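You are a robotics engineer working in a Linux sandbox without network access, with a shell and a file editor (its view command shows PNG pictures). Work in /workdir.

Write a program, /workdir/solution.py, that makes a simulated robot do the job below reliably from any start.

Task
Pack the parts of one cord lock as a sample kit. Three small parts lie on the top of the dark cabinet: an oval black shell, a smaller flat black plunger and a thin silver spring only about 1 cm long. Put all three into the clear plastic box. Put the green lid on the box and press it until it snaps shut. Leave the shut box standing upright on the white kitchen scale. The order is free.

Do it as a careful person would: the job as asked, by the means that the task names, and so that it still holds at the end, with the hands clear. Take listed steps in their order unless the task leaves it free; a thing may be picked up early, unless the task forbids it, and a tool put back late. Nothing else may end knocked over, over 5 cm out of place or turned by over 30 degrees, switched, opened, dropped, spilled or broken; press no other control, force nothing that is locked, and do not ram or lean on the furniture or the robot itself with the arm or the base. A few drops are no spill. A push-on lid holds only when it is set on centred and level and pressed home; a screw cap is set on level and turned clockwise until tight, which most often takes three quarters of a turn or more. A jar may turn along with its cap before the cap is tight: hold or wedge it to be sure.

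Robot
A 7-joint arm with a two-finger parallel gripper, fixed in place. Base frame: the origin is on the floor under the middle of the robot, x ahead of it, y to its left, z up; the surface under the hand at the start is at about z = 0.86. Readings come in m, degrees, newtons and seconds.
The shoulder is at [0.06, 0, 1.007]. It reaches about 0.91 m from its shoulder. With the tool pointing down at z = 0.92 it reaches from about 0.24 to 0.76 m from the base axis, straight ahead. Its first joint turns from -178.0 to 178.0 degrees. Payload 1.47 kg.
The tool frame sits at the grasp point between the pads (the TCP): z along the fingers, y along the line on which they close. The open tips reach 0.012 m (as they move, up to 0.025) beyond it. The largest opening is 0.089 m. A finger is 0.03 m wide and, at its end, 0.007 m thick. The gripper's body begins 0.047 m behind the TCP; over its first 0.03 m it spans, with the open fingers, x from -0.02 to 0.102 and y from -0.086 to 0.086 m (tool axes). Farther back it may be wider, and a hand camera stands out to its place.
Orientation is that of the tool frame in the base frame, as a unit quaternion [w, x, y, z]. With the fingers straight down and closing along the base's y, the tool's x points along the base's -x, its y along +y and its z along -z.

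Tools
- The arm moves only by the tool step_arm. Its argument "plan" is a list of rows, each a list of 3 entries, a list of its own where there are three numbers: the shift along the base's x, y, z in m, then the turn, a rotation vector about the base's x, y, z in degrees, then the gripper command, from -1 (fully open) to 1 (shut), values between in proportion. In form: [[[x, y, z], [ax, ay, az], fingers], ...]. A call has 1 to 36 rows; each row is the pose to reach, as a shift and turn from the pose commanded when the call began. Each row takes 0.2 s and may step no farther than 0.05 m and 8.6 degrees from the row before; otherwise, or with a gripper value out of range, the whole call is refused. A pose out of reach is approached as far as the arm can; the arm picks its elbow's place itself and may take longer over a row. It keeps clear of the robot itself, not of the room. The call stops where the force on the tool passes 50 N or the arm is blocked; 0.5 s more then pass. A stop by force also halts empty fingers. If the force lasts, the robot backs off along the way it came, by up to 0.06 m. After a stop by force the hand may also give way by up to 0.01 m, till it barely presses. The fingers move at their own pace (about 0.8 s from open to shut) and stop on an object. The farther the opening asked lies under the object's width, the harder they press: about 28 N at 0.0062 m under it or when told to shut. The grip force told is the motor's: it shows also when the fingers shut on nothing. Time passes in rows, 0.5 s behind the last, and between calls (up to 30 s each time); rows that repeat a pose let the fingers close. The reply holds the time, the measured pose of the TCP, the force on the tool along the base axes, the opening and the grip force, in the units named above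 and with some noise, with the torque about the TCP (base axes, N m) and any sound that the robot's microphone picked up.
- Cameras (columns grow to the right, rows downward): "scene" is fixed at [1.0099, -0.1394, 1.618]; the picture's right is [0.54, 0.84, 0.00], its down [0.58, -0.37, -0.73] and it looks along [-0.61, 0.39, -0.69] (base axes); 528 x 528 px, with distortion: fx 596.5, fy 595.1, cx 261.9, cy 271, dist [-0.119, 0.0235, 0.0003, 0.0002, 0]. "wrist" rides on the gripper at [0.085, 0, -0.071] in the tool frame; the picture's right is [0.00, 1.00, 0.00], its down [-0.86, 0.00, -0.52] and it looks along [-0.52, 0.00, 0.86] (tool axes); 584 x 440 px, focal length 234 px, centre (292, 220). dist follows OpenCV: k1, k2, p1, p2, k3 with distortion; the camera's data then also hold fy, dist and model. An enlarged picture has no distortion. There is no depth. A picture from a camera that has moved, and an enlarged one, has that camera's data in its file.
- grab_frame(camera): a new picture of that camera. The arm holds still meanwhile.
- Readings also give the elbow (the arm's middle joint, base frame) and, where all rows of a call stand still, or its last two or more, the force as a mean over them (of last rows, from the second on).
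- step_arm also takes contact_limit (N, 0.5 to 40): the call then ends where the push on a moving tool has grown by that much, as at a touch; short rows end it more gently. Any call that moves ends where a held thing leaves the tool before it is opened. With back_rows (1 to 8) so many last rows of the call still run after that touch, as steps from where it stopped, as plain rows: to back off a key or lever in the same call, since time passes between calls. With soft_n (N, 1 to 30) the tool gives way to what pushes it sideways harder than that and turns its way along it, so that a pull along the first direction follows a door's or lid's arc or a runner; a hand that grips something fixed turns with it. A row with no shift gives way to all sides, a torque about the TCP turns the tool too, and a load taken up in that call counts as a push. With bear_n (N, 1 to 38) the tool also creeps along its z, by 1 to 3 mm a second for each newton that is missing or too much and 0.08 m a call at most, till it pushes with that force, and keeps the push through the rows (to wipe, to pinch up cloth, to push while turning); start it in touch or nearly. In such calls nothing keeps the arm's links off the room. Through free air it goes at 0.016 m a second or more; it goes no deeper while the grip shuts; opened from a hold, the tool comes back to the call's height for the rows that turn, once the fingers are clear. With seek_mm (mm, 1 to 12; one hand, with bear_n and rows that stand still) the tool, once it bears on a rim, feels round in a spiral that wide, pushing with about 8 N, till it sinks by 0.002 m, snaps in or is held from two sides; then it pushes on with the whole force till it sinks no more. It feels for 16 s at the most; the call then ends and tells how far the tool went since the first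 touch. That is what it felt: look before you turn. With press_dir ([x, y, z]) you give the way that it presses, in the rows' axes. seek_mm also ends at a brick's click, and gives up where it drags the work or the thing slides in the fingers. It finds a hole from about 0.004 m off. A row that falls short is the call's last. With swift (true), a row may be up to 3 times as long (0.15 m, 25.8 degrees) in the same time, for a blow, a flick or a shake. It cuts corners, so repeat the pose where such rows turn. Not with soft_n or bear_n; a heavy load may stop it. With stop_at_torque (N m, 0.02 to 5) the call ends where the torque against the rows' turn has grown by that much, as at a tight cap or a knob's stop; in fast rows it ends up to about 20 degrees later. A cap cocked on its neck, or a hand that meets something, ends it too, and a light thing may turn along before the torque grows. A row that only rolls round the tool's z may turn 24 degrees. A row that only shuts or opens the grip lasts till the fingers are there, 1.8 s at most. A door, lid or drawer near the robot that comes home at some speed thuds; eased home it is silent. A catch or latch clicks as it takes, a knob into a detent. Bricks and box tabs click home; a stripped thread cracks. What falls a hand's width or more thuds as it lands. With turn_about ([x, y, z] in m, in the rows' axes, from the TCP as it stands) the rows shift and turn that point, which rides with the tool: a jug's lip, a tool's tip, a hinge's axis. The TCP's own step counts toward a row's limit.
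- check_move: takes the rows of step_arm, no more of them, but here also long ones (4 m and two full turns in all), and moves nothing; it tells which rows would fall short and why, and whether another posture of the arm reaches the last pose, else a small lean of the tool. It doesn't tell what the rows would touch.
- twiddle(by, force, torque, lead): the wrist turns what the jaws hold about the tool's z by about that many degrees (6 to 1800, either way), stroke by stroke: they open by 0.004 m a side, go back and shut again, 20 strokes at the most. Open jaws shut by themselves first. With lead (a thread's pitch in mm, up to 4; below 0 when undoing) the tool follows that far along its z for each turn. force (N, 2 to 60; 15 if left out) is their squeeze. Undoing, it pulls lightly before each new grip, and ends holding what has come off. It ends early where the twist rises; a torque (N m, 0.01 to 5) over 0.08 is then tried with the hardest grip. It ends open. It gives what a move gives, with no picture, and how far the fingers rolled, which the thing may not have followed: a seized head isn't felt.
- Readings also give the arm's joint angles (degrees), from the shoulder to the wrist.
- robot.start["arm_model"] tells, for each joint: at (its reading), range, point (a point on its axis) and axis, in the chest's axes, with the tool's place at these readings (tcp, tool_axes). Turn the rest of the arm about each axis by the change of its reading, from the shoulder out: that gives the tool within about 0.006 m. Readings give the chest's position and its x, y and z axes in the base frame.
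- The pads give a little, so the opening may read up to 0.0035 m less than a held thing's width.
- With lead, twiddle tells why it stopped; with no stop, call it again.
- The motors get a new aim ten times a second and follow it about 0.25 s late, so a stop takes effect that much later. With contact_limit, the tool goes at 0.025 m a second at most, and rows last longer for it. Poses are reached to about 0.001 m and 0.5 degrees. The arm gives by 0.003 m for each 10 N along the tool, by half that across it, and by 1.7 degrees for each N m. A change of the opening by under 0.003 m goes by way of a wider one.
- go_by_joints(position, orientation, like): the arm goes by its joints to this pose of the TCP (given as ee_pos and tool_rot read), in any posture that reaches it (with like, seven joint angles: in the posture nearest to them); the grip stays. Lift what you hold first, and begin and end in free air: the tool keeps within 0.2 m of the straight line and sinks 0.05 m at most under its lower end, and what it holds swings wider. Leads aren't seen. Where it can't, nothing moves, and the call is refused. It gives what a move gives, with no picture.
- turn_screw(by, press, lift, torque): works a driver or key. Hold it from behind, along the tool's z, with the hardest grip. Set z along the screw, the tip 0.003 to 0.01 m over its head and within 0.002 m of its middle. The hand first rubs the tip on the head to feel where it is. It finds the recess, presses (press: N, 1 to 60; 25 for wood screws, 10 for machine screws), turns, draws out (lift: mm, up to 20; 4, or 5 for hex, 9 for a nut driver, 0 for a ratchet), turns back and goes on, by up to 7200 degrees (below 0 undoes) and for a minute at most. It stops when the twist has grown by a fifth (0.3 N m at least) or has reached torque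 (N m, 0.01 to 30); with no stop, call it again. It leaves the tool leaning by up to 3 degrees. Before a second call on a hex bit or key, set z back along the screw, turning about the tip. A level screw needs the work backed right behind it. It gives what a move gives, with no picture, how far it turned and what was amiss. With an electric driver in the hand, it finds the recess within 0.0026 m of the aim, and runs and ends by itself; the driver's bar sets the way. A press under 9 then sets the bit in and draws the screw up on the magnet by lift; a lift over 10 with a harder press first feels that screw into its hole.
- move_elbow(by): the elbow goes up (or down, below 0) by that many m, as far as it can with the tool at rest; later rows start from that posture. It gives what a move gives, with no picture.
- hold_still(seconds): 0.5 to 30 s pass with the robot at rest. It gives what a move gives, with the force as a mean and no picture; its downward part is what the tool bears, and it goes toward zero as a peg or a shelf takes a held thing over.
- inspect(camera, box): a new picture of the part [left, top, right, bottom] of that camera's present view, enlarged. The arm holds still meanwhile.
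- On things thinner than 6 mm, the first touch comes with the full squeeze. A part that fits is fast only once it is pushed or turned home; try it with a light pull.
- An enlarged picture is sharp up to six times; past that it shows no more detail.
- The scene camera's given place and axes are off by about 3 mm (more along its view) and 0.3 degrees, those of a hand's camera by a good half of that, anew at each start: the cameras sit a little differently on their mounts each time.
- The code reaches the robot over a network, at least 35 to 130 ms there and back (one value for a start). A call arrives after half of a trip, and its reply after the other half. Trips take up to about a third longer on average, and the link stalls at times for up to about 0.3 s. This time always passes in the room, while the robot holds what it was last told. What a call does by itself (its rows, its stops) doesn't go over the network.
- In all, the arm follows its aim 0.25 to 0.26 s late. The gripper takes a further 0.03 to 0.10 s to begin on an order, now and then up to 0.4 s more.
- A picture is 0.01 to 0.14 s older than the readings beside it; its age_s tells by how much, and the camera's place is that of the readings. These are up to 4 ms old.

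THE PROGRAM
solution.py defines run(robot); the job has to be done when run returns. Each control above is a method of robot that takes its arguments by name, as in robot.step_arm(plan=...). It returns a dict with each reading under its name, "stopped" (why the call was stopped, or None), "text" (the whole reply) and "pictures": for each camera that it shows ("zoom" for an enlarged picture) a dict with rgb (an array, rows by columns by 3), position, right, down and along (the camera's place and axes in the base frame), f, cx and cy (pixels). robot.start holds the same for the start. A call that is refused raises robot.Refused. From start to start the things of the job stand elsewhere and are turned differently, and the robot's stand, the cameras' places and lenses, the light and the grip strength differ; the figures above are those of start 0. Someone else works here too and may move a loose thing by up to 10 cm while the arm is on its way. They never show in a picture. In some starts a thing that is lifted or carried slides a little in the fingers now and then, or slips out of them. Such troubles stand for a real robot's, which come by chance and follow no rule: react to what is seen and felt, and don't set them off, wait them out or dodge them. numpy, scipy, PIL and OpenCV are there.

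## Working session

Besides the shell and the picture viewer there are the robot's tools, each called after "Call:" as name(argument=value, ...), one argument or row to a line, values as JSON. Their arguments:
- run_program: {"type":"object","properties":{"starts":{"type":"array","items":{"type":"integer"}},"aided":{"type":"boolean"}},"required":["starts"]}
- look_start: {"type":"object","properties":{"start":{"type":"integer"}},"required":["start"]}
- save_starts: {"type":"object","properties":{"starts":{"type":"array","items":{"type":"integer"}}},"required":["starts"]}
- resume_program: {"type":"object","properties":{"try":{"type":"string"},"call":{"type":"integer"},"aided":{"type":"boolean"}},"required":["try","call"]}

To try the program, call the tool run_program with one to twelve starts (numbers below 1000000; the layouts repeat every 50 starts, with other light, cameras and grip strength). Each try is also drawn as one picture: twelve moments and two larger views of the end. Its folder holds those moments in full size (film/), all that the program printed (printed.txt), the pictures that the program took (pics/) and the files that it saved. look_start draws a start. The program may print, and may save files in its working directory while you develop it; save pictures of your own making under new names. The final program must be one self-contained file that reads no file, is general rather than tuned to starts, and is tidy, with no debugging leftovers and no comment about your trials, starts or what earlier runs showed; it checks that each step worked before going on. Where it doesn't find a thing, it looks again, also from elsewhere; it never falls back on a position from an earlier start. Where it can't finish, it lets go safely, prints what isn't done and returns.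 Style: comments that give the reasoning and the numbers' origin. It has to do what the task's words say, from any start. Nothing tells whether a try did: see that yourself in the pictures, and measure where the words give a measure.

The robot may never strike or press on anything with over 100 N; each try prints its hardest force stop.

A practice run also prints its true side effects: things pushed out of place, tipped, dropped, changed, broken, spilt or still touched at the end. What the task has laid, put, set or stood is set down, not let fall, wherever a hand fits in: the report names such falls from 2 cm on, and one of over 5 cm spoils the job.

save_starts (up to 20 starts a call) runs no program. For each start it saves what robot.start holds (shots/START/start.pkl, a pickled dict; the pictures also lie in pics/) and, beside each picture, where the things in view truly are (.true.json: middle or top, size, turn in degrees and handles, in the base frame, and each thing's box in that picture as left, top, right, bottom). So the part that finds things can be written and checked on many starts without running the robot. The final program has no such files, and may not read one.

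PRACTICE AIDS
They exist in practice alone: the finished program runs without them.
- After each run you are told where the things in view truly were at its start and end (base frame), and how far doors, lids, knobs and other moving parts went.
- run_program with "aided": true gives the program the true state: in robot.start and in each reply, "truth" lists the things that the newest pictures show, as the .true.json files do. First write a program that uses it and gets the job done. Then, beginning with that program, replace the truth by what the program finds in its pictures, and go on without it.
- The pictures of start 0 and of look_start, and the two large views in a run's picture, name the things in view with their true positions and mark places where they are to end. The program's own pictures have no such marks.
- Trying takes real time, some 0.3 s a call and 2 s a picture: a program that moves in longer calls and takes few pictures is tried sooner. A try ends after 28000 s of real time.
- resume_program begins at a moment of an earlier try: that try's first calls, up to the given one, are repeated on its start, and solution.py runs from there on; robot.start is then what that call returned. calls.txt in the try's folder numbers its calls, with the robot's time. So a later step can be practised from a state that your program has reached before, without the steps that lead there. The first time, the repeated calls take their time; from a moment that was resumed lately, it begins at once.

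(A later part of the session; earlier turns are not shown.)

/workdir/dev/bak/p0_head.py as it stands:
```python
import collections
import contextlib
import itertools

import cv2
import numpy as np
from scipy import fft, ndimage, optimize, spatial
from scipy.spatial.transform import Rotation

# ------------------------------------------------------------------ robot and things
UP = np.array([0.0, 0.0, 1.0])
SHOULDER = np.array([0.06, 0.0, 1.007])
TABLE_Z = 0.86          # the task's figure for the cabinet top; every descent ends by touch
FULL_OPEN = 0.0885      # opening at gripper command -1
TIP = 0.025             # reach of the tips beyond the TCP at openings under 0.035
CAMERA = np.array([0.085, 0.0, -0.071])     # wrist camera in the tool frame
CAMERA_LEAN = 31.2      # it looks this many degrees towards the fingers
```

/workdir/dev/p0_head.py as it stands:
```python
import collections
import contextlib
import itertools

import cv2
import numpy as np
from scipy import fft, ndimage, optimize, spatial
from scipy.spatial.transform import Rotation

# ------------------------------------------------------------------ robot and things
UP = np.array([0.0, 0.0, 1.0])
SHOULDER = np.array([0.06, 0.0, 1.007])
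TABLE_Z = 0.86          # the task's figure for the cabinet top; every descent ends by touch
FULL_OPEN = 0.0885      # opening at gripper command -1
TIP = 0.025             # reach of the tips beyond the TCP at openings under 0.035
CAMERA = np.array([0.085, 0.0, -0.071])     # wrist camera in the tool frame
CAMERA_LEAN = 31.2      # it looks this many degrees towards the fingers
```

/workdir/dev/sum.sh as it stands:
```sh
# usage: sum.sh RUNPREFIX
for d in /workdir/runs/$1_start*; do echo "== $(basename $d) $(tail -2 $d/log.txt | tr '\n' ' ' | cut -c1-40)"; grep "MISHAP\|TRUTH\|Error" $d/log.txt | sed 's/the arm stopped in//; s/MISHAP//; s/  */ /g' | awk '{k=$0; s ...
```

Call:
run_program(
  starts=[9,15,19,20,22,23,24,25,26,27,28,29],
  aided=true,
)

```text
start 9: the program crashed; ended at 45 s after 18 calls; force stops 0; side effects: box is still touched; picture: runs/040_start9/film.png
truly, at the start (base frame, m): cord lock shell middle [0.465, 0.236, 0.863], turned 61.0 degrees; spare lidded box middle [0.502, 0.464, 0.89], turned -178.0 degrees; kitchen scale pan top [0.269, 0.508, 0.878], turned 0.0 degrees; kitchen scale tare button middle [0.324, 0.404, 0.879], slid to -0.0 (shut 0.0, open 0.002); kitchen scale middle [0.269, 0.49, 0.869], turned 0.0 degrees; lid middle [0.579, 0.2, 0.878], turned 90.0 degrees
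truly, at the end (base frame, m): cord lock shell middle [0.465, 0.236, 0.863], turned 61.0 degrees; spare lidded box middle [0.273, 0.486, 0.942], turned -180.0 degrees; small spring middle [0.385, 0.335, 0.861], turned 1.0 degrees; kitchen scale pan top [0.269, 0.508, 0.878], turned 0.0 degrees; kitchen scale middle [0.269, 0.49, 0.869], turned 0.0 degrees; kitchen scale tare button middle [0.324, 0.404, 0.879], slid to -0.0 (shut 0.0, open 0.002); left cabinet drawer middle [0.376, 0.282, 0.735], slid to 0.0 (shut 0.0, open 0.32); lid middle [0.579, 0.2, 0.878], turned 90.0 degrees
truly, parts that move: kitchen scale tare button slides from 0 (shut) to 2 (open) mm: -0 at the start, -0 to -0 on the way, -0 at the end; left cabinet drawer slides from 0 (shut) to 320 (open) mm: 0 at the start, 0 to 0 on the way, 0 at the end; middle cabinet drawer slides from 0 (shut) to 320 (open) mm: 0 at the start, 0 to 0 on the way, 0 at the end
Traceback (most recent call last):
  File "solution.py", line 1348, in run
    try: _run(_Robot(robot))
         ~~~~^^^^^^^^^^^^^^^
  File "solution.py", line 1260, in run
    if job.step():
       ~~~~~~~~^^
  File "solution.py", line 1234, in step
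    self.move_box(box)
    ~~~~~~~~~~~~~^^^^^
  File "solution.py", line 1293, in w
    r = fn(*a, **k)
  File "solution.py", line 980, in move_box
    room.travel(place.shifted(UP * (DROOP + 0.015)), wary=True)
    ~~~~~~~~~~~^^^^^^^^^^^^^^^^^^^^^^^^^^^^^^^^^^^^^^^^^^^^^^^^
  File "solution.py", line 1294, in w
    if after: after(r, *a, **k)
              ~~~~~^^^^^^^^^^^^
TypeError: <lambda>() got an unexpected keyword argument 'wary'

start 15: the program crashed; ended at 40 s after 18 calls; force stops 0; side effects: box is still touched; picture: runs/040_start15/film.png
truly, at the start (base frame, m): cord lock shell middle [0.513, 0.243, 0.863], turned 162.0 degrees; spare lidded box middle [0.602, 0.602, 0.89], turned 177.0 degrees; cord lock plunger middle [0.428, 0.346, 0.862], turned -32.0 degrees; kitchen scale pan top [0.398, 0.608, 0.878], turned 0.0 degrees; kitchen scale tare button middle [0.453, 0.504, 0.879], slid to -0.0 (shut 0.0, open 0.002); kitchen scale middle [0.398, 0.59, 0.869], turned 0.0 degrees; lid middle [0.708, 0.3, 0.878], turned 90.0 degrees
truly, at the end (base frame, m): cord lock shell middle [0.513, 0.243, 0.863], turned 162.0 degrees; spare lidded box middle [0.396, 0.587, 0.942], turned -177.0 degrees; cord lock plunger middle [0.428, 0.346, 0.862], turned -32.0 degrees; small spring middle [0.493, 0.457, 0.861], turned -161.0 degrees; kitchen scale pan top [0.398, 0.608, 0.878], turned 0.0 degrees; kitchen scale middle [0.398, 0.59, 0.869], turned 0.0 degrees; kitchen scale tare button middle [0.453, 0.504, 0.879], slid to -0.0 (shut 0.0, open 0.002); lid middle [0.708, 0.3, 0.878], turned 90.0 degrees
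truly, parts that move: kitchen scale tare button slides from 0 (shut) to 2 (open) mm: -0 at the start, -0 to -0 on the way, -0 at the end
Traceback (most recent call last):
  File "solution.py", line 1348, in run
    try: _run(_Robot(robot))
         ~~~~^^^^^^^^^^^^^^^
  File "solution.py", line 1260, in run
    if job.step():
       ~~~~~~~~^^
  File "solution.py", line 1234, in step
    self.move_box(box)
    ~~~~~~~~~~~~~^^^^^
  File "solution.py", line 1293, in w
    r = fn(*a, **k)
  File "solution.py", line 980, in move_box
    room.travel(place.shifted(UP * (DROOP + 0.015)), wary=True)
    ~~~~~~~~~~~^^^^^^^^^^^^^^^^^^^^^^^^^^^^^^^^^^^^^^^^^^^^^^^^
  File "solution.py", line 1294, in w
    if after: after(r, *a, **k)
              ~~~~~^^^^^^^^^^^^
TypeError: <lambda>() got an unexpected keyword argument 'wary'

start 19: the program crashed; ended at 49 s after 18 calls; force stops 0; side effects: box is still touched; picture: runs/040_start19/film.png
truly, at the start (base frame, m): cord lock shell middle [0.466, -0.008, 0.863], turned -127.0 degrees; spare lidded box middle [0.695, -0.089, 0.89], turned -42.0 degrees; cord lock plunger middle [0.334, 0.342, 0.862], turned -23.0 degrees; kitchen scale pan top [0.658, 0.32, 0.878], turned -90.0 degrees; mug middle [0.468, -0.36, 0.907], turned 0.0 degrees; lid middle [0.35, 0.01, 0.878], turned 0.0 degrees; flask cup middle [0.68, -0.33, 1.092], turned 0.0 degrees; vacuum flask middle [0.68, -0.33, 0.986], turned 0.0 degrees; right cabinet drawer middle [0.432, -0.264, 0.735], slid to 0.0 (shut 0.0, open 0.32)
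truly, at the end (base frame, m): cord lock shell middle [0.466, -0.008, 0.863], turned -127.0 degrees; spare lidded box middle [0.633, 0.316, 0.95], turned -90.0 degrees; cord lock plunger middle [0.334, 0.342, 0.862], turned -23.0 degrees; kitchen scale middle [0.64, 0.32, 0.869], turned -90.0 degrees; kitchen scale tare button middle [0.554, 0.265, 0.879], slid to -0.0 (shut 0.0, open 0.002); left cabinet drawer middle [0.432, 0.324, 0.735], slid to 0.0 (shut 0.0, open 0.32); lid middle [0.35, 0.01, 0.878], turned 0.0 degrees; middle cabinet drawer middle [0.432, 0.03, 0.735], slid to 0.0 (shut 0.0, open 0.32)
truly, parts that move: right cabinet drawer slides from 0 (shut) to 320 (open) mm: 0 at the start, 0 to 0 on the way, 0 at the end; kitchen scale tare button slides from 0 (shut) to 2 (open) mm: -0 at the start, -0 to -0 on the way, -0 at the end; left cabinet drawer slides from 0 (shut) to 320 (open) mm: 0 at the start, 0 to 0 on the way, 0 at the end; middle cabinet drawer slides from 0 (shut) to 320 (open) mm: 0 at the start, 0 to 0 on the way, 0 at the end
Traceback (most recent call last):
  File "solution.py", line 1348, in run
    try: _run(_Robot(robot))
         ~~~~^^^^^^^^^^^^^^^
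  File "solution.py", line 1260, in run
    if job.step():
       ~~~~~~~~^^
  File "solution.py", line 1234, in step
    self.move_box(box)
    ~~~~~~~~~~~~~^^^^^
  File "solution.py", line 1293, in w
    r = fn(*a, **k)
  File "solution.py", line 980, in move_box
    room.travel(place.shifted(UP * (DROOP + 0.015)), wary=True)
    ~~~~~~~~~~~^^^^^^^^^^^^^^^^^^^^^^^^^^^^^^^^^^^^^^^^^^^^^^^^
  File "solution.py", line 1294, in w
    if after: after(r, *a, **k)
              ~~~~~^^^^^^^^^^^^
TypeError: <lambda>() got an unexpected keyword argument 'wary'

start 20: the program crashed; ended at 44 s after 18 calls; force stops 0; side effects: box is still touched; picture: runs/040_start20/film.png
truly, at the start (base frame, m): cord lock shell middle [0.409, 0.385, 0.863], turned 73.0 degrees; spare lidded box middle [0.564, 0.428, 0.89], turned 108.0 degrees; cord lock plunger middle [0.275, 0.203, 0.862], turned -152.0 degrees; kitchen scale pan top [0.32, 0.54, 0.878], turned 0.0 degrees; kitchen scale middle [0.32, 0.522, 0.869], turned 0.0 degrees; kitchen scale tare button middle [0.375, 0.436, 0.879], slid to -0.0 (shut 0.0, open 0.002)
truly, at the end (base frame, m): cord lock shell middle [0.409, 0.385, 0.863], turned 73.0 degrees; spare lidded box middle [0.318, 0.52, 0.945], turned 180.0 degrees; cord lock plunger middle [0.275, 0.203, 0.862], turned -152.0 degrees; kitchen scale pan top [0.32, 0.54, 0.878], turned 0.0 degrees; kitchen scale middle [0.32, 0.522, 0.869], turned 0.0 degrees; kitchen scale tare button middle [0.375, 0.436, 0.879], slid to -0.0 (shut 0.0, open 0.002); lid middle [0.63, 0.232, 0.878], turned 90.0 degrees
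truly, parts that move: kitchen scale tare button slides from 0 (shut) to 2 (open) mm: -0 at the start, -0 to -0 on the way, -0 at the end
Traceback (most recent call last):
  File "solution.py", line 1348, in run
    try: _run(_Robot(robot))
         ~~~~^^^^^^^^^^^^^^^
  File "solution.py", line 1260, in run
    if job.step():
       ~~~~~~~~^^
  File "solution.py", line 1234, in step
    self.move_box(box)
    ~~~~~~~~~~~~~^^^^^
  File "solution.py", line 1293, in w
    r = fn(*a, **k)
  File "solution.py", line 980, in move_box
    room.travel(place.shifted(UP * (DROOP + 0.015)), wary=True)
    ~~~~~~~~~~~^^^^^^^^^^^^^^^^^^^^^^^^^^^^^^^^^^^^^^^^^^^^^^^^
  File "solution.py", line 1294, in w
    if after: after(r, *a, **k)
              ~~~~~^^^^^^^^^^^^
TypeError: <lambda>() got an unexpected keyword argument 'wary'

start 22: the program crashed; ended at 65 s after 31 calls; force stops 0; side effects: box is still touched; picture: runs/040_start22/film.png
truly, at the start (base frame, m): cord lock shell middle [0.727, 0.456, 0.863], turned -6.0 degrees; spare lidded box middle [0.583, 0.61, 0.89], turned 58.0 degrees; cord lock plunger middle [0.411, 0.246, 0.862], turned 28.0 degrees; kitchen scale pan top [0.398, 0.558, 0.878], turned 0.0 degrees
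truly, at the end (base frame, m): cord lock shell middle [0.727, 0.456, 0.863], turned -6.0 degrees; spare lidded box middle [0.397, 0.534, 0.942], turned 4.0 degrees; cord lock plunger middle [0.411, 0.246, 0.862], turned 28.0 degrees; small spring middle [0.5, 0.301, 0.861], turned 143.0 degrees; kitchen scale pan top [0.398, 0.558, 0.878], turned 0.0 degrees; kitchen scale tare button middle [0.453, 0.454, 0.879], slid to -0.0 (shut 0.0, open 0.002); kitchen scale middle [0.398, 0.54, 0.869], turned 0.0 degrees; lid middle [0.708, 0.25, 0.878], turned 90.0 degrees
truly, parts that move: kitchen scale tare button slides from 0 (shut) to 2 (open) mm: -0 at the start, -0 to -0 on the way, -0 at the end
Traceback (most recent call last):
  File "solution.py", line 1348, in run
    try: _run(_Robot(robot))
         ~~~~^^^^^^^^^^^^^^^
  File "solution.py", line 1260, in run
    if job.step():
       ~~~~~~~~^^
  File "solution.py", line 1234, in step
    self.move_box(box)
    ~~~~~~~~~~~~~^^^^^
  File "solution.py", line 1293, in w
    r = fn(*a, **k)
  File "solution.py", line 980, in move_box
    room.travel(place.shifted(UP * (DROOP + 0.015)), wary=True)
    ~~~~~~~~~~~^^^^^^^^^^^^^^^^^^^^^^^^^^^^^^^^^^^^^^^^^^^^^^^^
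  File "solution.py", line 1294, in w
    if after: after(r, *a, **k)
              ~~~~~^^^^^^^^^^^^
TypeError: <lambda>() got an unexpected keyword argument 'wary'

start 23: the program crashed; ended at 46 s after 18 calls; force stops 0; side effects: box is still touched; picture: runs/040_start23/film.png
truly, at the start (base frame, m): cord lock shell middle [0.347, 0.315, 0.863], turned 70.0 degrees; spare lidded box middle [0.673, 0.155, 0.89], turned 120.0 degrees; cord lock plunger middle [0.516, 0.245, 0.862], turned -107.0 degrees; kitchen scale pan top [0.466, 0.535, 0.878], turned -45.0 degrees; lid middle [0.467, 0.098, 0.878], turned 45.0 degrees; kitchen scale tare button middle [0.431, 0.423, 0.879], slid to -0.0 (shut 0.0, open 0.002)
truly, at the end (base frame, m): cord lock shell middle [0.347, 0.315, 0.863], turned 70.0 degrees; spare lidded box middle [0.448, 0.52, 0.944], turned 135.0 degrees; cord lock plunger middle [0.516, 0.245, 0.862], turned -107.0 degrees; kitchen scale pan top [0.466, 0.535, 0.878], turned -45.0 degrees; kitchen scale middle [0.453, 0.522, 0.869], turned -45.0 degrees; kitchen scale tare button middle [0.431, 0.423, 0.879], slid to -0.0 (shut 0.0, open 0.002); lid middle [0.467, 0.098, 0.878], turned 45.0 degrees
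truly, parts that move: kitchen scale tare button slides from 0 (shut) to 2 (open) mm: -0 at the start, -0 to -0 on the way, -0 at the end
Traceback (most recent call last):
  File "solution.py", line 1348, in run
    try: _run(_Robot(robot))
         ~~~~^^^^^^^^^^^^^^^
  File "solution.py", line 1260, in run
    if job.step():
       ~~~~~~~~^^
  File "solution.py", line 1234, in step
    self.move_box(box)
    ~~~~~~~~~~~~~^^^^^
  File "solution.py", line 1293, in w
    r = fn(*a, **k)
  File "solution.py", line 980, in move_box
    room.travel(place.shifted(UP * (DROOP + 0.015)), wary=True)
    ~~~~~~~~~~~^^^^^^^^^^^^^^^^^^^^^^^^^^^^^^^^^^^^^^^^^^^^^^^^
  File "solution.py", line 1294, in w
    if after: after(r, *a, **k)
              ~~~~~^^^^^^^^^^^^
TypeError: <lambda>() got an unexpected keyword argument 'wary'

start 24: the program crashed; ended at 46 s after 18 calls; force stops 0; side effects: box is still touched; picture: runs/040_start24/film.png
truly, at the start (base frame, m): cord lock shell middle [0.238, 0.544, 0.863], turned 98.0 degrees; spare lidded box middle [0.687, 0.358, 0.89], turned -155.0 degrees; cord lock plunger middle [0.202, 0.287, 0.862], turned -179.0 degrees; kitchen scale pan top [0.39, 0.612, 0.878], turned -45.0 degrees; kitchen scale tare button middle [0.355, 0.499, 0.879], slid to -0.0 (shut 0.0, open 0.002); lid middle [0.391, 0.175, 0.878], turned 45.0 degrees; kitchen scale middle [0.377, 0.599, 0.869], turned -45.0 degrees
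truly, at the end (base frame, m): cord lock shell middle [0.238, 0.544, 0.863], turned 98.0 degrees; spare lidded box middle [0.369, 0.591, 0.919], turned 136.0 degrees; cord lock plunger middle [0.202, 0.287, 0.862], turned -179.0 degrees; kitchen scale pan top [0.39, 0.612, 0.878], turned -45.0 degrees; kitchen scale middle [0.377, 0.599, 0.869], turned -45.0 degrees; kitchen scale tare button middle [0.355, 0.499, 0.879], slid to -0.0 (shut 0.0, open 0.002); lid middle [0.391, 0.175, 0.878], turned 45.0 degrees
truly, parts that move: kitchen scale tare button slides from 0 (shut) to 2 (open) mm: -0 at the start, -0 to -0 on the way, -0 at the end
Traceback (most recent call last):
  File "solution.py", line 1348, in run
    try: _run(_Robot(robot))
         ~~~~^^^^^^^^^^^^^^^
  File "solution.py", line 1260, in run
    if job.step():
       ~~~~~~~~^^
  File "solution.py", line 1234, in step
    self.move_box(box)
    ~~~~~~~~~~~~~^^^^^
  File "solution.py", line 1293, in w
    r = fn(*a, **k)
  File "solution.py", line 980, in move_box
    room.travel(place.shifted(UP * (DROOP + 0.015)), wary=True)
    ~~~~~~~~~~~^^^^^^^^^^^^^^^^^^^^^^^^^^^^^^^^^^^^^^^^^^^^^^^^
  File "solution.py", line 1294, in w
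    if after: after(r, *a, **k)
              ~~~~~^^^^^^^^^^^^
TypeError: <lambda>() got an unexpected keyword argument 'wary'

start 25: the program crashed; ended at 40 s after 18 calls; force stops 0; side effects: box is still touched; picture: runs/040_start25/film.png
truly, at the start (base frame, m): cord lock shell middle [0.594, 0.579, 0.863], turned -112.0 degrees; spare lidded box middle [0.483, 0.65, 0.89], turned 97.0 degrees; cord lock plunger middle [0.306, 0.359, 0.862], turned -70.0 degrees; kitchen scale pan top [0.32, 0.646, 0.878], turned 0.0 degrees; kitchen scale tare button middle [0.375, 0.542, 0.879], slid to -0.0 (shut 0.0, open 0.002); kitchen scale middle [0.32, 0.628, 0.869], turned 0.0 degrees
truly, at the end (base frame, m): cord lock shell middle [0.594, 0.579, 0.863], turned -112.0 degrees; spare lidded box middle [0.324, 0.623, 0.943], turned 177.0 degrees; cord lock plunger middle [0.306, 0.359, 0.862], turned -70.0 degrees; kitchen scale pan top [0.32, 0.646, 0.878], turned 0.0 degrees; kitchen scale middle [0.32, 0.628, 0.869], turned 0.0 degrees; kitchen scale tare button middle [0.375, 0.542, 0.879], slid to -0.0 (shut 0.0, open 0.002); left cabinet drawer middle [0.376, 0.382, 0.735], slid to 0.0 (shut 0.0, open 0.32); lid middle [0.63, 0.338, 0.878], turned 90.0 degrees
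truly, parts that move: kitchen scale tare button slides from 0 (shut) to 2 (open) mm: -0 at the start, -0 to -0 on the way, -0 at the end; left cabinet drawer slides from 0 (shut) to 320 (open) mm: 0 at the start, 0 to 0 on the way, 0 at the end; middle cabinet drawer slides from 0 (shut) to 320 (open) mm: 0 at the start, 0 to 0 on the way, 0 at the end
Traceback (most recent call last):
  File "solution.py", line 1348, in run
    try: _run(_Robot(robot))
         ~~~~^^^^^^^^^^^^^^^
  File "solution.py", line 1260, in run
    if job.step():
       ~~~~~~~~^^
  File "solution.py", line 1234, in step
    self.move_box(box)
    ~~~~~~~~~~~~~^^^^^
  File "solution.py", line 1293, in w
    r = fn(*a, **k)
  File "solution.py", line 980, in move_box
    room.travel(place.shifted(UP * (DROOP + 0.015)), wary=True)
    ~~~~~~~~~~~^^^^^^^^^^^^^^^^^^^^^^^^^^^^^^^^^^^^^^^^^^^^^^^^
  File "solution.py", line 1294, in w
    if after: after(r, *a, **k)
              ~~~~~^^^^^^^^^^^^
TypeError: <lambda>() got an unexpected keyword argument 'wary'

start 26: the program crashed; ended at 53 s after 24 calls; force stops 0; side effects: box is still touched; picture: runs/040_start26/film.png
truly, at the start (base frame, m): cord lock shell middle [0.293, 0.364, 0.863], turned 21.0 degrees; spare lidded box middle [0.587, 0.558, 0.89], turned -94.0 degrees; cord lock plunger middle [0.356, 0.338, 0.862], turned -77.0 degrees; kitchen scale pan top [0.289, 0.558, 0.878], turned 0.0 degrees; lid middle [0.599, 0.25, 0.878], turned 90.0 degrees
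truly, at the end (base frame, m): cord lock shell middle [0.293, 0.364, 0.863], turned 21.0 degrees; spare lidded box middle [0.288, 0.54, 0.943], turned 176.0 degrees; cord lock plunger middle [0.356, 0.338, 0.862], turned -77.0 degrees; kitchen scale pan top [0.289, 0.558, 0.878], turned 0.0 degrees; kitchen scale middle [0.289, 0.54, 0.869], turned 0.0 degrees; kitchen scale tare button middle [0.344, 0.454, 0.879], slid to -0.0 (shut 0.0, open 0.002)
truly, parts that move: kitchen scale tare button slides from 0 (shut) to 2 (open) mm: -0 at the start, -0 to -0 on the way, -0 at the end
Traceback (most recent call last):
  File "solution.py", line 1348, in run
    try: _run(_Robot(robot))
         ~~~~^^^^^^^^^^^^^^^
  File "solution.py", line 1260, in run
    if job.step():
       ~~~~~~~~^^
  File "solution.py", line 1234, in step
    self.move_box(box)
    ~~~~~~~~~~~~~^^^^^
  File "solution.py", line 1293, in w
    r = fn(*a, **k)
  File "solution.py", line 980, in move_box
    room.travel(place.shifted(UP * (DROOP + 0.015)), wary=True)
    ~~~~~~~~~~~^^^^^^^^^^^^^^^^^^^^^^^^^^^^^^^^^^^^^^^^^^^^^^^^
  File "solution.py", line 1294, in w
    if after: after(r, *a, **k)
              ~~~~~^^^^^^^^^^^^
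TypeError: <lambda>() got an unexpected keyword argument 'wary'

start 27: the program crashed; ended at 52 s after 24 calls; force stops 0; side effects: box is still touched; picture: runs/040_start27/film.png
truly, at the start (base frame, m): cord lock shell middle [0.506, 0.232, 0.863], turned -139.0 degrees; spare lidded box middle [0.407, 0.337, 0.89], turned -178.0 degrees; cord lock plunger middle [0.394, 0.224, 0.862], turned -80.0 degrees; kitchen scale pan top [0.27, 0.558, 0.878], turned 0.0 degrees; kitchen scale tare button middle [0.325, 0.454, 0.879], slid to -0.0 (shut 0.0, open 0.002); kitchen scale middle [0.27, 0.54, 0.869], turned 0.0 degrees; lid middle [0.58, 0.25, 0.878], turned 90.0 degrees; left cabinet drawer middle [0.376, 0.332, 0.735], slid to 0.0 (shut 0.0, open 0.32)
truly, at the end (base frame, m): cord lock shell middle [0.506, 0.232, 0.863], turned -139.0 degrees; spare lidded box middle [0.273, 0.538, 0.943], turned -180.0 degrees; cord lock plunger middle [0.394, 0.224, 0.862], turned -80.0 degrees; kitchen scale pan top [0.27, 0.558, 0.878], turned 0.0 degrees; kitchen scale middle [0.27, 0.54, 0.869], turned 0.0 degrees; kitchen scale tare button middle [0.325, 0.454, 0.879], slid to -0.0 (shut 0.0, open 0.002); left cabinet drawer middle [0.376, 0.332, 0.735], slid to 0.0 (shut 0.0, open 0.32); lid middle [0.58, 0.25, 0.878], turned 90.0 degrees
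truly, parts that move: kitchen scale tare button slides from 0 (shut) to 2 (open) mm: -0 at the start, -0 to -0 on the way, -0 at the end; left cabinet drawer slides from 0 (shut) to 320 (open) mm: 0 at the start, 0 to 0 on the way, 0 at the end; middle cabinet drawer slides from 0 (shut) to 320 (open) mm: 0 at the start, 0 to 0 on the way, 0 at the end
Traceback (most recent call last):
  File "solution.py", line 1348, in run
    try: _run(_Robot(robot))
         ~~~~^^^^^^^^^^^^^^^
  File "solution.py", line 1260, in run
    if job.step():
       ~~~~~~~~^^
  File "solution.py", line 1234, in step
    self.move_box(box)
    ~~~~~~~~~~~~~^^^^^
  File "solution.py", line 1293, in w
    r = fn(*a, **k)
  File "solution.py", line 980, in move_box
    room.travel(place.shifted(UP * (DROOP + 0.015)), wary=True)
    ~~~~~~~~~~~^^^^^^^^^^^^^^^^^^^^^^^^^^^^^^^^^^^^^^^^^^^^^^^^
  File "solution.py", line 1294, in w
    if after: after(r, *a, **k)
              ~~~~~^^^^^^^^^^^^
TypeError: <lambda>() got an unexpected keyword argument 'wary'

start 28: the program crashed; ended at 43 s after 18 calls; force stops 0; side effects: box is still touched; picture: runs/040_start28/film.png
truly, at the start (base frame, m): cord lock shell middle [0.487, 0.275, 0.863], turned 18.0 degrees; spare lidded box middle [0.572, 0.509, 0.89], turned -136.0 degrees; cord lock plunger middle [0.253, 0.282, 0.862], turned -15.0 degrees; kitchen scale pan top [0.269, 0.508, 0.878], turned 0.0 degrees; kitchen scale tare button middle [0.324, 0.404, 0.879], slid to -0.0 (shut 0.0, open 0.002); kitchen scale middle [0.269, 0.49, 0.869], turned 0.0 degrees; lid middle [0.579, 0.2, 0.878], turned 90.0 degrees
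truly, at the end (base frame, m): cord lock shell middle [0.487, 0.275, 0.863], turned 18.0 degrees; spare lidded box middle [0.268, 0.49, 0.942], turned -179.0 degrees; cord lock plunger middle [0.253, 0.282, 0.862], turned -15.0 degrees; small spring middle [0.396, 0.395, 0.861], turned -179.0 degrees; kitchen scale pan top [0.269, 0.508, 0.878], turned 0.0 degrees; kitchen scale middle [0.269, 0.49, 0.869], turned 0.0 degrees; kitchen scale tare button middle [0.324, 0.404, 0.879], slid to -0.0 (shut 0.0, open 0.002); lid middle [0.579, 0.2, 0.878], turned 90.0 degrees
truly, parts that move: kitchen scale tare button slides from 0 (shut) to 2 (open) mm: -0 at the start, -0 to -0 on the way, -0 at the end
Traceback (most recent call last):
  File "solution.py", line 1348, in run
    try: _run(_Robot(robot))
         ~~~~^^^^^^^^^^^^^^^
  File "solution.py", line 1260, in run
    if job.step():
       ~~~~~~~~^^
  File "solution.py", line 1234, in step
    self.move_box(box)
    ~~~~~~~~~~~~~^^^^^
  File "solution.py", line 1293, in w
    r = fn(*a, **k)
  File "solution.py", line 980, in move_box
    room.travel(place.shifted(UP * (DROOP + 0.015)), wary=True)
    ~~~~~~~~~~~^^^^^^^^^^^^^^^^^^^^^^^^^^^^^^^^^^^^^^^^^^^^^^^^
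  File "solution.py", line 1294, in w
    if after: after(r, *a, **k)
              ~~~~~^^^^^^^^^^^^
TypeError: <lambda>() got an unexpected keyword argument 'wary'

start 29: the program crashed; ended at 66 s after 30 calls; force stops 0; side effects: box is still touched; picture: runs/040_start29/film.png
truly, at the start (base frame, m): cord lock shell middle [0.431, 0.142, 0.863], turned -86.0 degrees; spare lidded box middle [0.641, 0.152, 0.89], turned -51.0 degrees; cord lock plunger middle [0.351, 0.262, 0.862], turned 100.0 degrees; kitchen scale pan top [0.479, 0.522, 0.878], turned -45.0 degrees; lid middle [0.48, 0.085, 0.878], turned 45.0 degrees
truly, at the end (base frame, m): cord lock shell middle [0.431, 0.142, 0.863], turned -86.0 degrees; spare lidded box middle [0.462, 0.505, 0.944], turned -46.0 degrees; cord lock plunger middle [0.351, 0.262, 0.862], turned 100.0 degrees; kitchen scale pan top [0.479, 0.522, 0.878], turned -45.0 degrees; kitchen scale middle [0.466, 0.51, 0.869], turned -45.0 degrees; kitchen scale tare button middle [0.444, 0.41, 0.879], slid to -0.0 (shut 0.0, open 0.002); left cabinet drawer middle [0.289, 0.393, 0.735], slid to 0.0 (shut 0.0, open 0.32); lid middle [0.48, 0.085, 0.878], turned 45.0 degrees
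truly, parts that move: kitchen scale tare button slides from 0 (shut) to 2 (open) mm: -0 at the start, -0 to -0 on the way, -0 at the end; left cabinet drawer slides from 0 (shut) to 320 (open) mm: 0 at the start, 0 to 0 on the way, 0 at the end; right cabinet drawer slides from 0 (shut) to 320 (open) mm: 0 at the start, 0 to 0 on the way, 0 at the end
Traceback (most recent call last):
  File "solution.py", line 1348, in run
    try: _run(_Robot(robot))
         ~~~~^^^^^^^^^^^^^^^
  File "solution.py", line 1260, in run
    if job.step():
       ~~~~~~~~^^
  File "solution.py", line 1234, in step
    self.move_box(box)
    ~~~~~~~~~~~~~^^^^^
  File "solution.py", line 1293, in w
    r = fn(*a, **k)
  File "solution.py", line 980, in move_box
    room.travel(place.shifted(UP * (DROOP + 0.015)), wary=True)
    ~~~~~~~~~~~^^^^^^^^^^^^^^^^^^^^^^^^^^^^^^^^^^^^^^^^^^^^^^^^
  File "solution.py", line 1294, in w
    if after: after(r, *a, **k)
              ~~~~~^^^^^^^^^^^^
TypeError: <lambda>() got an unexpected keyword argument 'wary'
```

```bash
cd /workdir/dev; bash sum.sh 040 7
```

```text
== 040_start15 TypeError: <lambda>() got an unexpected 
TypeError: <lambda>() got an unexpected keyword argument 'wary'
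== 040_start19 TypeError: <lambda>() got an unexpected 
TypeError: <lambda>() got an unexpected keyword argument 'wary'
== 040_start20 TypeError: <lambda>() got an unexpected 
TypeError: <lambda>() got an unexpected keyword argument 'wary'
== 040_start22 TypeError: <lambda>() got an unexpected 
[ 18 33.9] the box met the scale
TypeError: <lambda>() got an unexpected keyword argument 'wary'
== 040_start23 TypeError: <lambda>() got an unexpected 
TypeError: <lambda>() got an unexpected keyword argument 'wary'
== 040_start24 TypeError: <lambda>() got an unexpected 
TypeError: <lambda>() got an unexpected keyword argument 'wary'
== 040_start25 TypeError: <lambda>() got an unexpected 
TypeError: <lambda>() got an unexpected keyword argument 'wary'
== 040_start26 TypeError: <lambda>() got an unexpected 
[ 12 24.9] TRUTH moved spare lidded box [0.587, 0.558, 0.89] -> [0.684, 0.568, 0.89] -90.0 0
[ 13 24.9] the box has been moved
TypeError: <lambda>() got an unexpected keyword argument 'wary'
== 040_start27 TypeError: <lambda>() got an unexpected 
[ 12 24.2] TRUTH moved spare lidded box [0.407, 0.337, 0.89] -> [0.48, 0.396, 0.89] -180.0 0
[ 13 24.2] the box has been moved
TypeError: <lambda>() got an unexpected keyword argument 'wary'
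== 040_start28 TypeError: <lambda>() got an unexpected 
TypeError: <lambda>() got an unexpected keyword argument 'wary'
== 040_start29 TypeError: <lambda>() got an unexpected 
[ 17 35.0] row 8: the held thing left the tool
[ 17 35.0] the fingers do not hold the load
TypeError: <lambda>() got an unexpected keyword argument 'wary'
   (+1 repeats)
== 040_start9 TypeError: <lambda>() got an unexpected 
TypeError: <lambda>() got an unexpected keyword argument 'wary'
```

```bash
cd /workdir/dev && cat tail.py && wc -l p*.py && cat build.sh sum.sh
```

```text
# ================= dev logging (not part of the final program)
import functools, traceback, time
_T = {}; _LOG = open('log.txt', 'w'); _N = {'box': 'spare lidded box', 'lid': 'lid', 'scale': 'kitchen scale', 'shell': 'cord lock shell', 'plunger': 'cord lock plunger', 'spring': 'small spring'}
_S = {'t': 0, 'n': 0}
def _log(*a):
    print(f"[{_S['n']:3d} {_S['t']:5.1f}]", *a, file=_LOG, flush=True)
def _v(p): return '(' + ','.join(f'{x:.4f}' for x in p) + ')'
def _p(p): return f'{_v(p.p)} h{p.heading:.1f} p{p.pitch:.1f} r{p.roll:.1f}'
def _err(name, f):
    t = _T.get(_N[name])
    if f is None or not t or 'centre' not in t: return ''
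    d = (f.centre - t['centre']) * 1000
    return f" err along {d @ f.along:.1f} across {d @ f.across:.1f} yaw {wrap(f.heading - t['yaw'], 90):.1f} tilt {t.get('tilt')} z {t['foot_top_z']}"
def _f(f): return 'None' if f is None else f'{_v(f.centre)} h{f.heading:.1f} {f.length*1000:.1f}x{f.width*1000:.1f}'
def _wrap(owner, name, after=None, before=None):
    g = globals() if owner is None else None
    fn = g[name] if g else getattr(owner, name)
    def w(*a, **k):
        if before: before(*a, **k)
        r = fn(*a, **k)
        if after: after(r, *a, **k)
        return r
    if g: g[name] = w
    else: setattr(owner, name, w)
class _Robot:
    def __init__(s, r): s.r = r; s.start = r.start; s.Refused = r.Refused; s.note(r.start, None)
    def __getattr__(s, n):
        def f(**k):
            o = getattr(s.r, n)(**k); _S['n'] += 1; s.note(o, k.get('plan') and k['plan'][-1][2]); return o
        return f
    def note(s, reply, g):
        _S['t'] = reply.get('time', _S['t'])
        if g is not None: _S['g'] = g
        for t in reply.get('truth') or []:
            o = _T.get(t['name']); _T[t['name']] = t
            if o and 'centre' in t and t['name'] != _N.get(_S.get('held')) and np.linalg.norm(np.array(o['centre']) - t['centre']) > 0.012:
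                _log('  TRUTH moved', t['name'], o['centre'], '->', t['centre'], t.get('yaw'), t.get('tilt'))
        x = reply.get('stopped')
        if x and 'as much as was asked' not in x: _log('  STOP', x[:300])
        if reply.get('heard'): _log('  HEARD', reply['heard'])
_wrap(Arm, 'feel', lambda r, a, goal, **k: _log(f'  feel {r*1000:.1f} xy err {flat_distance(goal.p, a.measured.p)*1000:.1f} at', _p(a.measured), 'w', a.width))
_wrap(Arm, 'grip', lambda r, a, o: _log(f'  grip {o:.4f} -> {a.width}'))
_wrap(Room, 'travel', lambda r, a, goal: np.linalg.norm(goal.p - a.arm.measured.p) > 0.003 and _log('  travel off', _p(goal), _p(a.arm.measured)))
_wrap(Outline, 'match', lambda r, o, *a, **k: _log(f'  match {o.name} {r[0]:.2f}', _f(r[1])))
_wrap(Outline, 'refine', lambda r, o, *a: _log(f'  refine {o.name} {r[0]:.2f}', _f(r[1]), _err(o.name, r[1])))
_wrap(None, 'find_cabinet', lambda r, v: _log('cabinet', _f(r)))
_wrap(Room, 'parts_on_cabinet', lambda r, *a, **k: _log('  parts', *[f'[{p.kind} {_f(p)}{_err(p.kind, p)[:36]}]' for p in r]))
_wrap(Job, 'contents', lambda r, *a: _log('contents', r))
_wrap(Job, 'straddle', before=lambda j, p, pose, o: _log('  part_grip', _p(pose), f'open {o:.3f} skew {wrap(pose.heading - p.heading, 180):.0f}'))
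for _n in ('move_box', 'pack', 'slide_out', 'fetch_lid', 'lay_lid_aside', 'put_lid', 'push_lid', 'press_lid', 'move_lid', 'let_go'):
    _wrap(Job, _n, before=lambda *a, _n=_n, **k: _log(_n.upper(), getattr(a[-1], 'kind', '')))
def _rel():
    L, B = _T.get('lid'), _T.get('spare lidded box')
    if L and B and 'centre' in L:
        d = (np.array(L['centre']) - B['centre']) * 1000
        _log(f"  lid-box u {d @ unit(L['yaw']):.1f} v {d @ unit(L['yaw'] + 90):.1f} z {d[2]:.0f} tilt {L['tilt']} yaw {wrap(L['yaw'] - B['yaw'], 180)}")
_wrap(Job, 'push_lid', lambda *a: _rel(), lambda *a: _rel())
_wrap(Mishap, '__init__', before=lambda s, m: _log('MISHAP', m))
_wrap(Room, 'take', lambda r, s, n, *a: _S.update(held=n))
_wrap(Room, 'leave', lambda r, s: _S.update(held=None))
def print(*a, **k):
    import builtins
    if 'file' in k: builtins.print(*a, **k)
    else:
        _log('PRINT', *a) if not a[0].startswith('Going') else None
        if not a[0].startswith('Going'): builtins.print(*a)
def _clut(r, s):
    x, y = s.cabinet.local(s.clutter); lab = np.round(x / 0.05) * 100 + np.round(y / 0.05)
    _log('clutter', round(s.cabinet.length, 2), len(x), sorted({(round(a / 0.05) * 5, round(b / 0.05) * 5) for a, b in zip(x, y)}))
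_wrap(Room, 'survey', _clut)
_wrap(Room, 'check_unmoved', before=lambda s, o, v: _log('  CHECK', o.name))
_run = run
def run(robot):
    t0 = time.time()
    try: _run(_Robot(robot))
    except Exception:
        _log(traceback.format_exc()); raise
    _log('END real', round(time.time() - t0))
   17 p0_head.py
  102 p1_geom.py
  215 p2_vision.py
   62 p3_parts.py
  116 p4_arm.py
  346 p5_room.py
  413 p6_job.py
 1271 total
cd /workdir/dev; cat p0_head.py p1_geom.py p2_vision.py p3_parts.py p4_arm.py p5_room.py p6_job.py > ../solution.py
[ "$1" = final ] || cat tail.py $1 >> ../solution.py
python -c "import ast;ast.parse(open('/workdir/solution.py').read())"
# usage: sum.sh RUNPREFIX
for d in /workdir/runs/$1_start*; do echo "== $(basename $d) $(tail -2 $d/log.txt | tr '\n' ' ' | cut -c1-40)"; grep "MISHAP\|TRUTH\|Error" $d/log.txt | sed 's/the arm stopped in//; s/MISHAP//; s/  */ /g' | awk '{k=$0; sub(/^\[[^]]*\]/,"",k); if(k!=p) print; else n++; p=k} END{if(n) print "   (+" n " repeats)"}' | cut -c1-110 | head -${2:-6}; done
```

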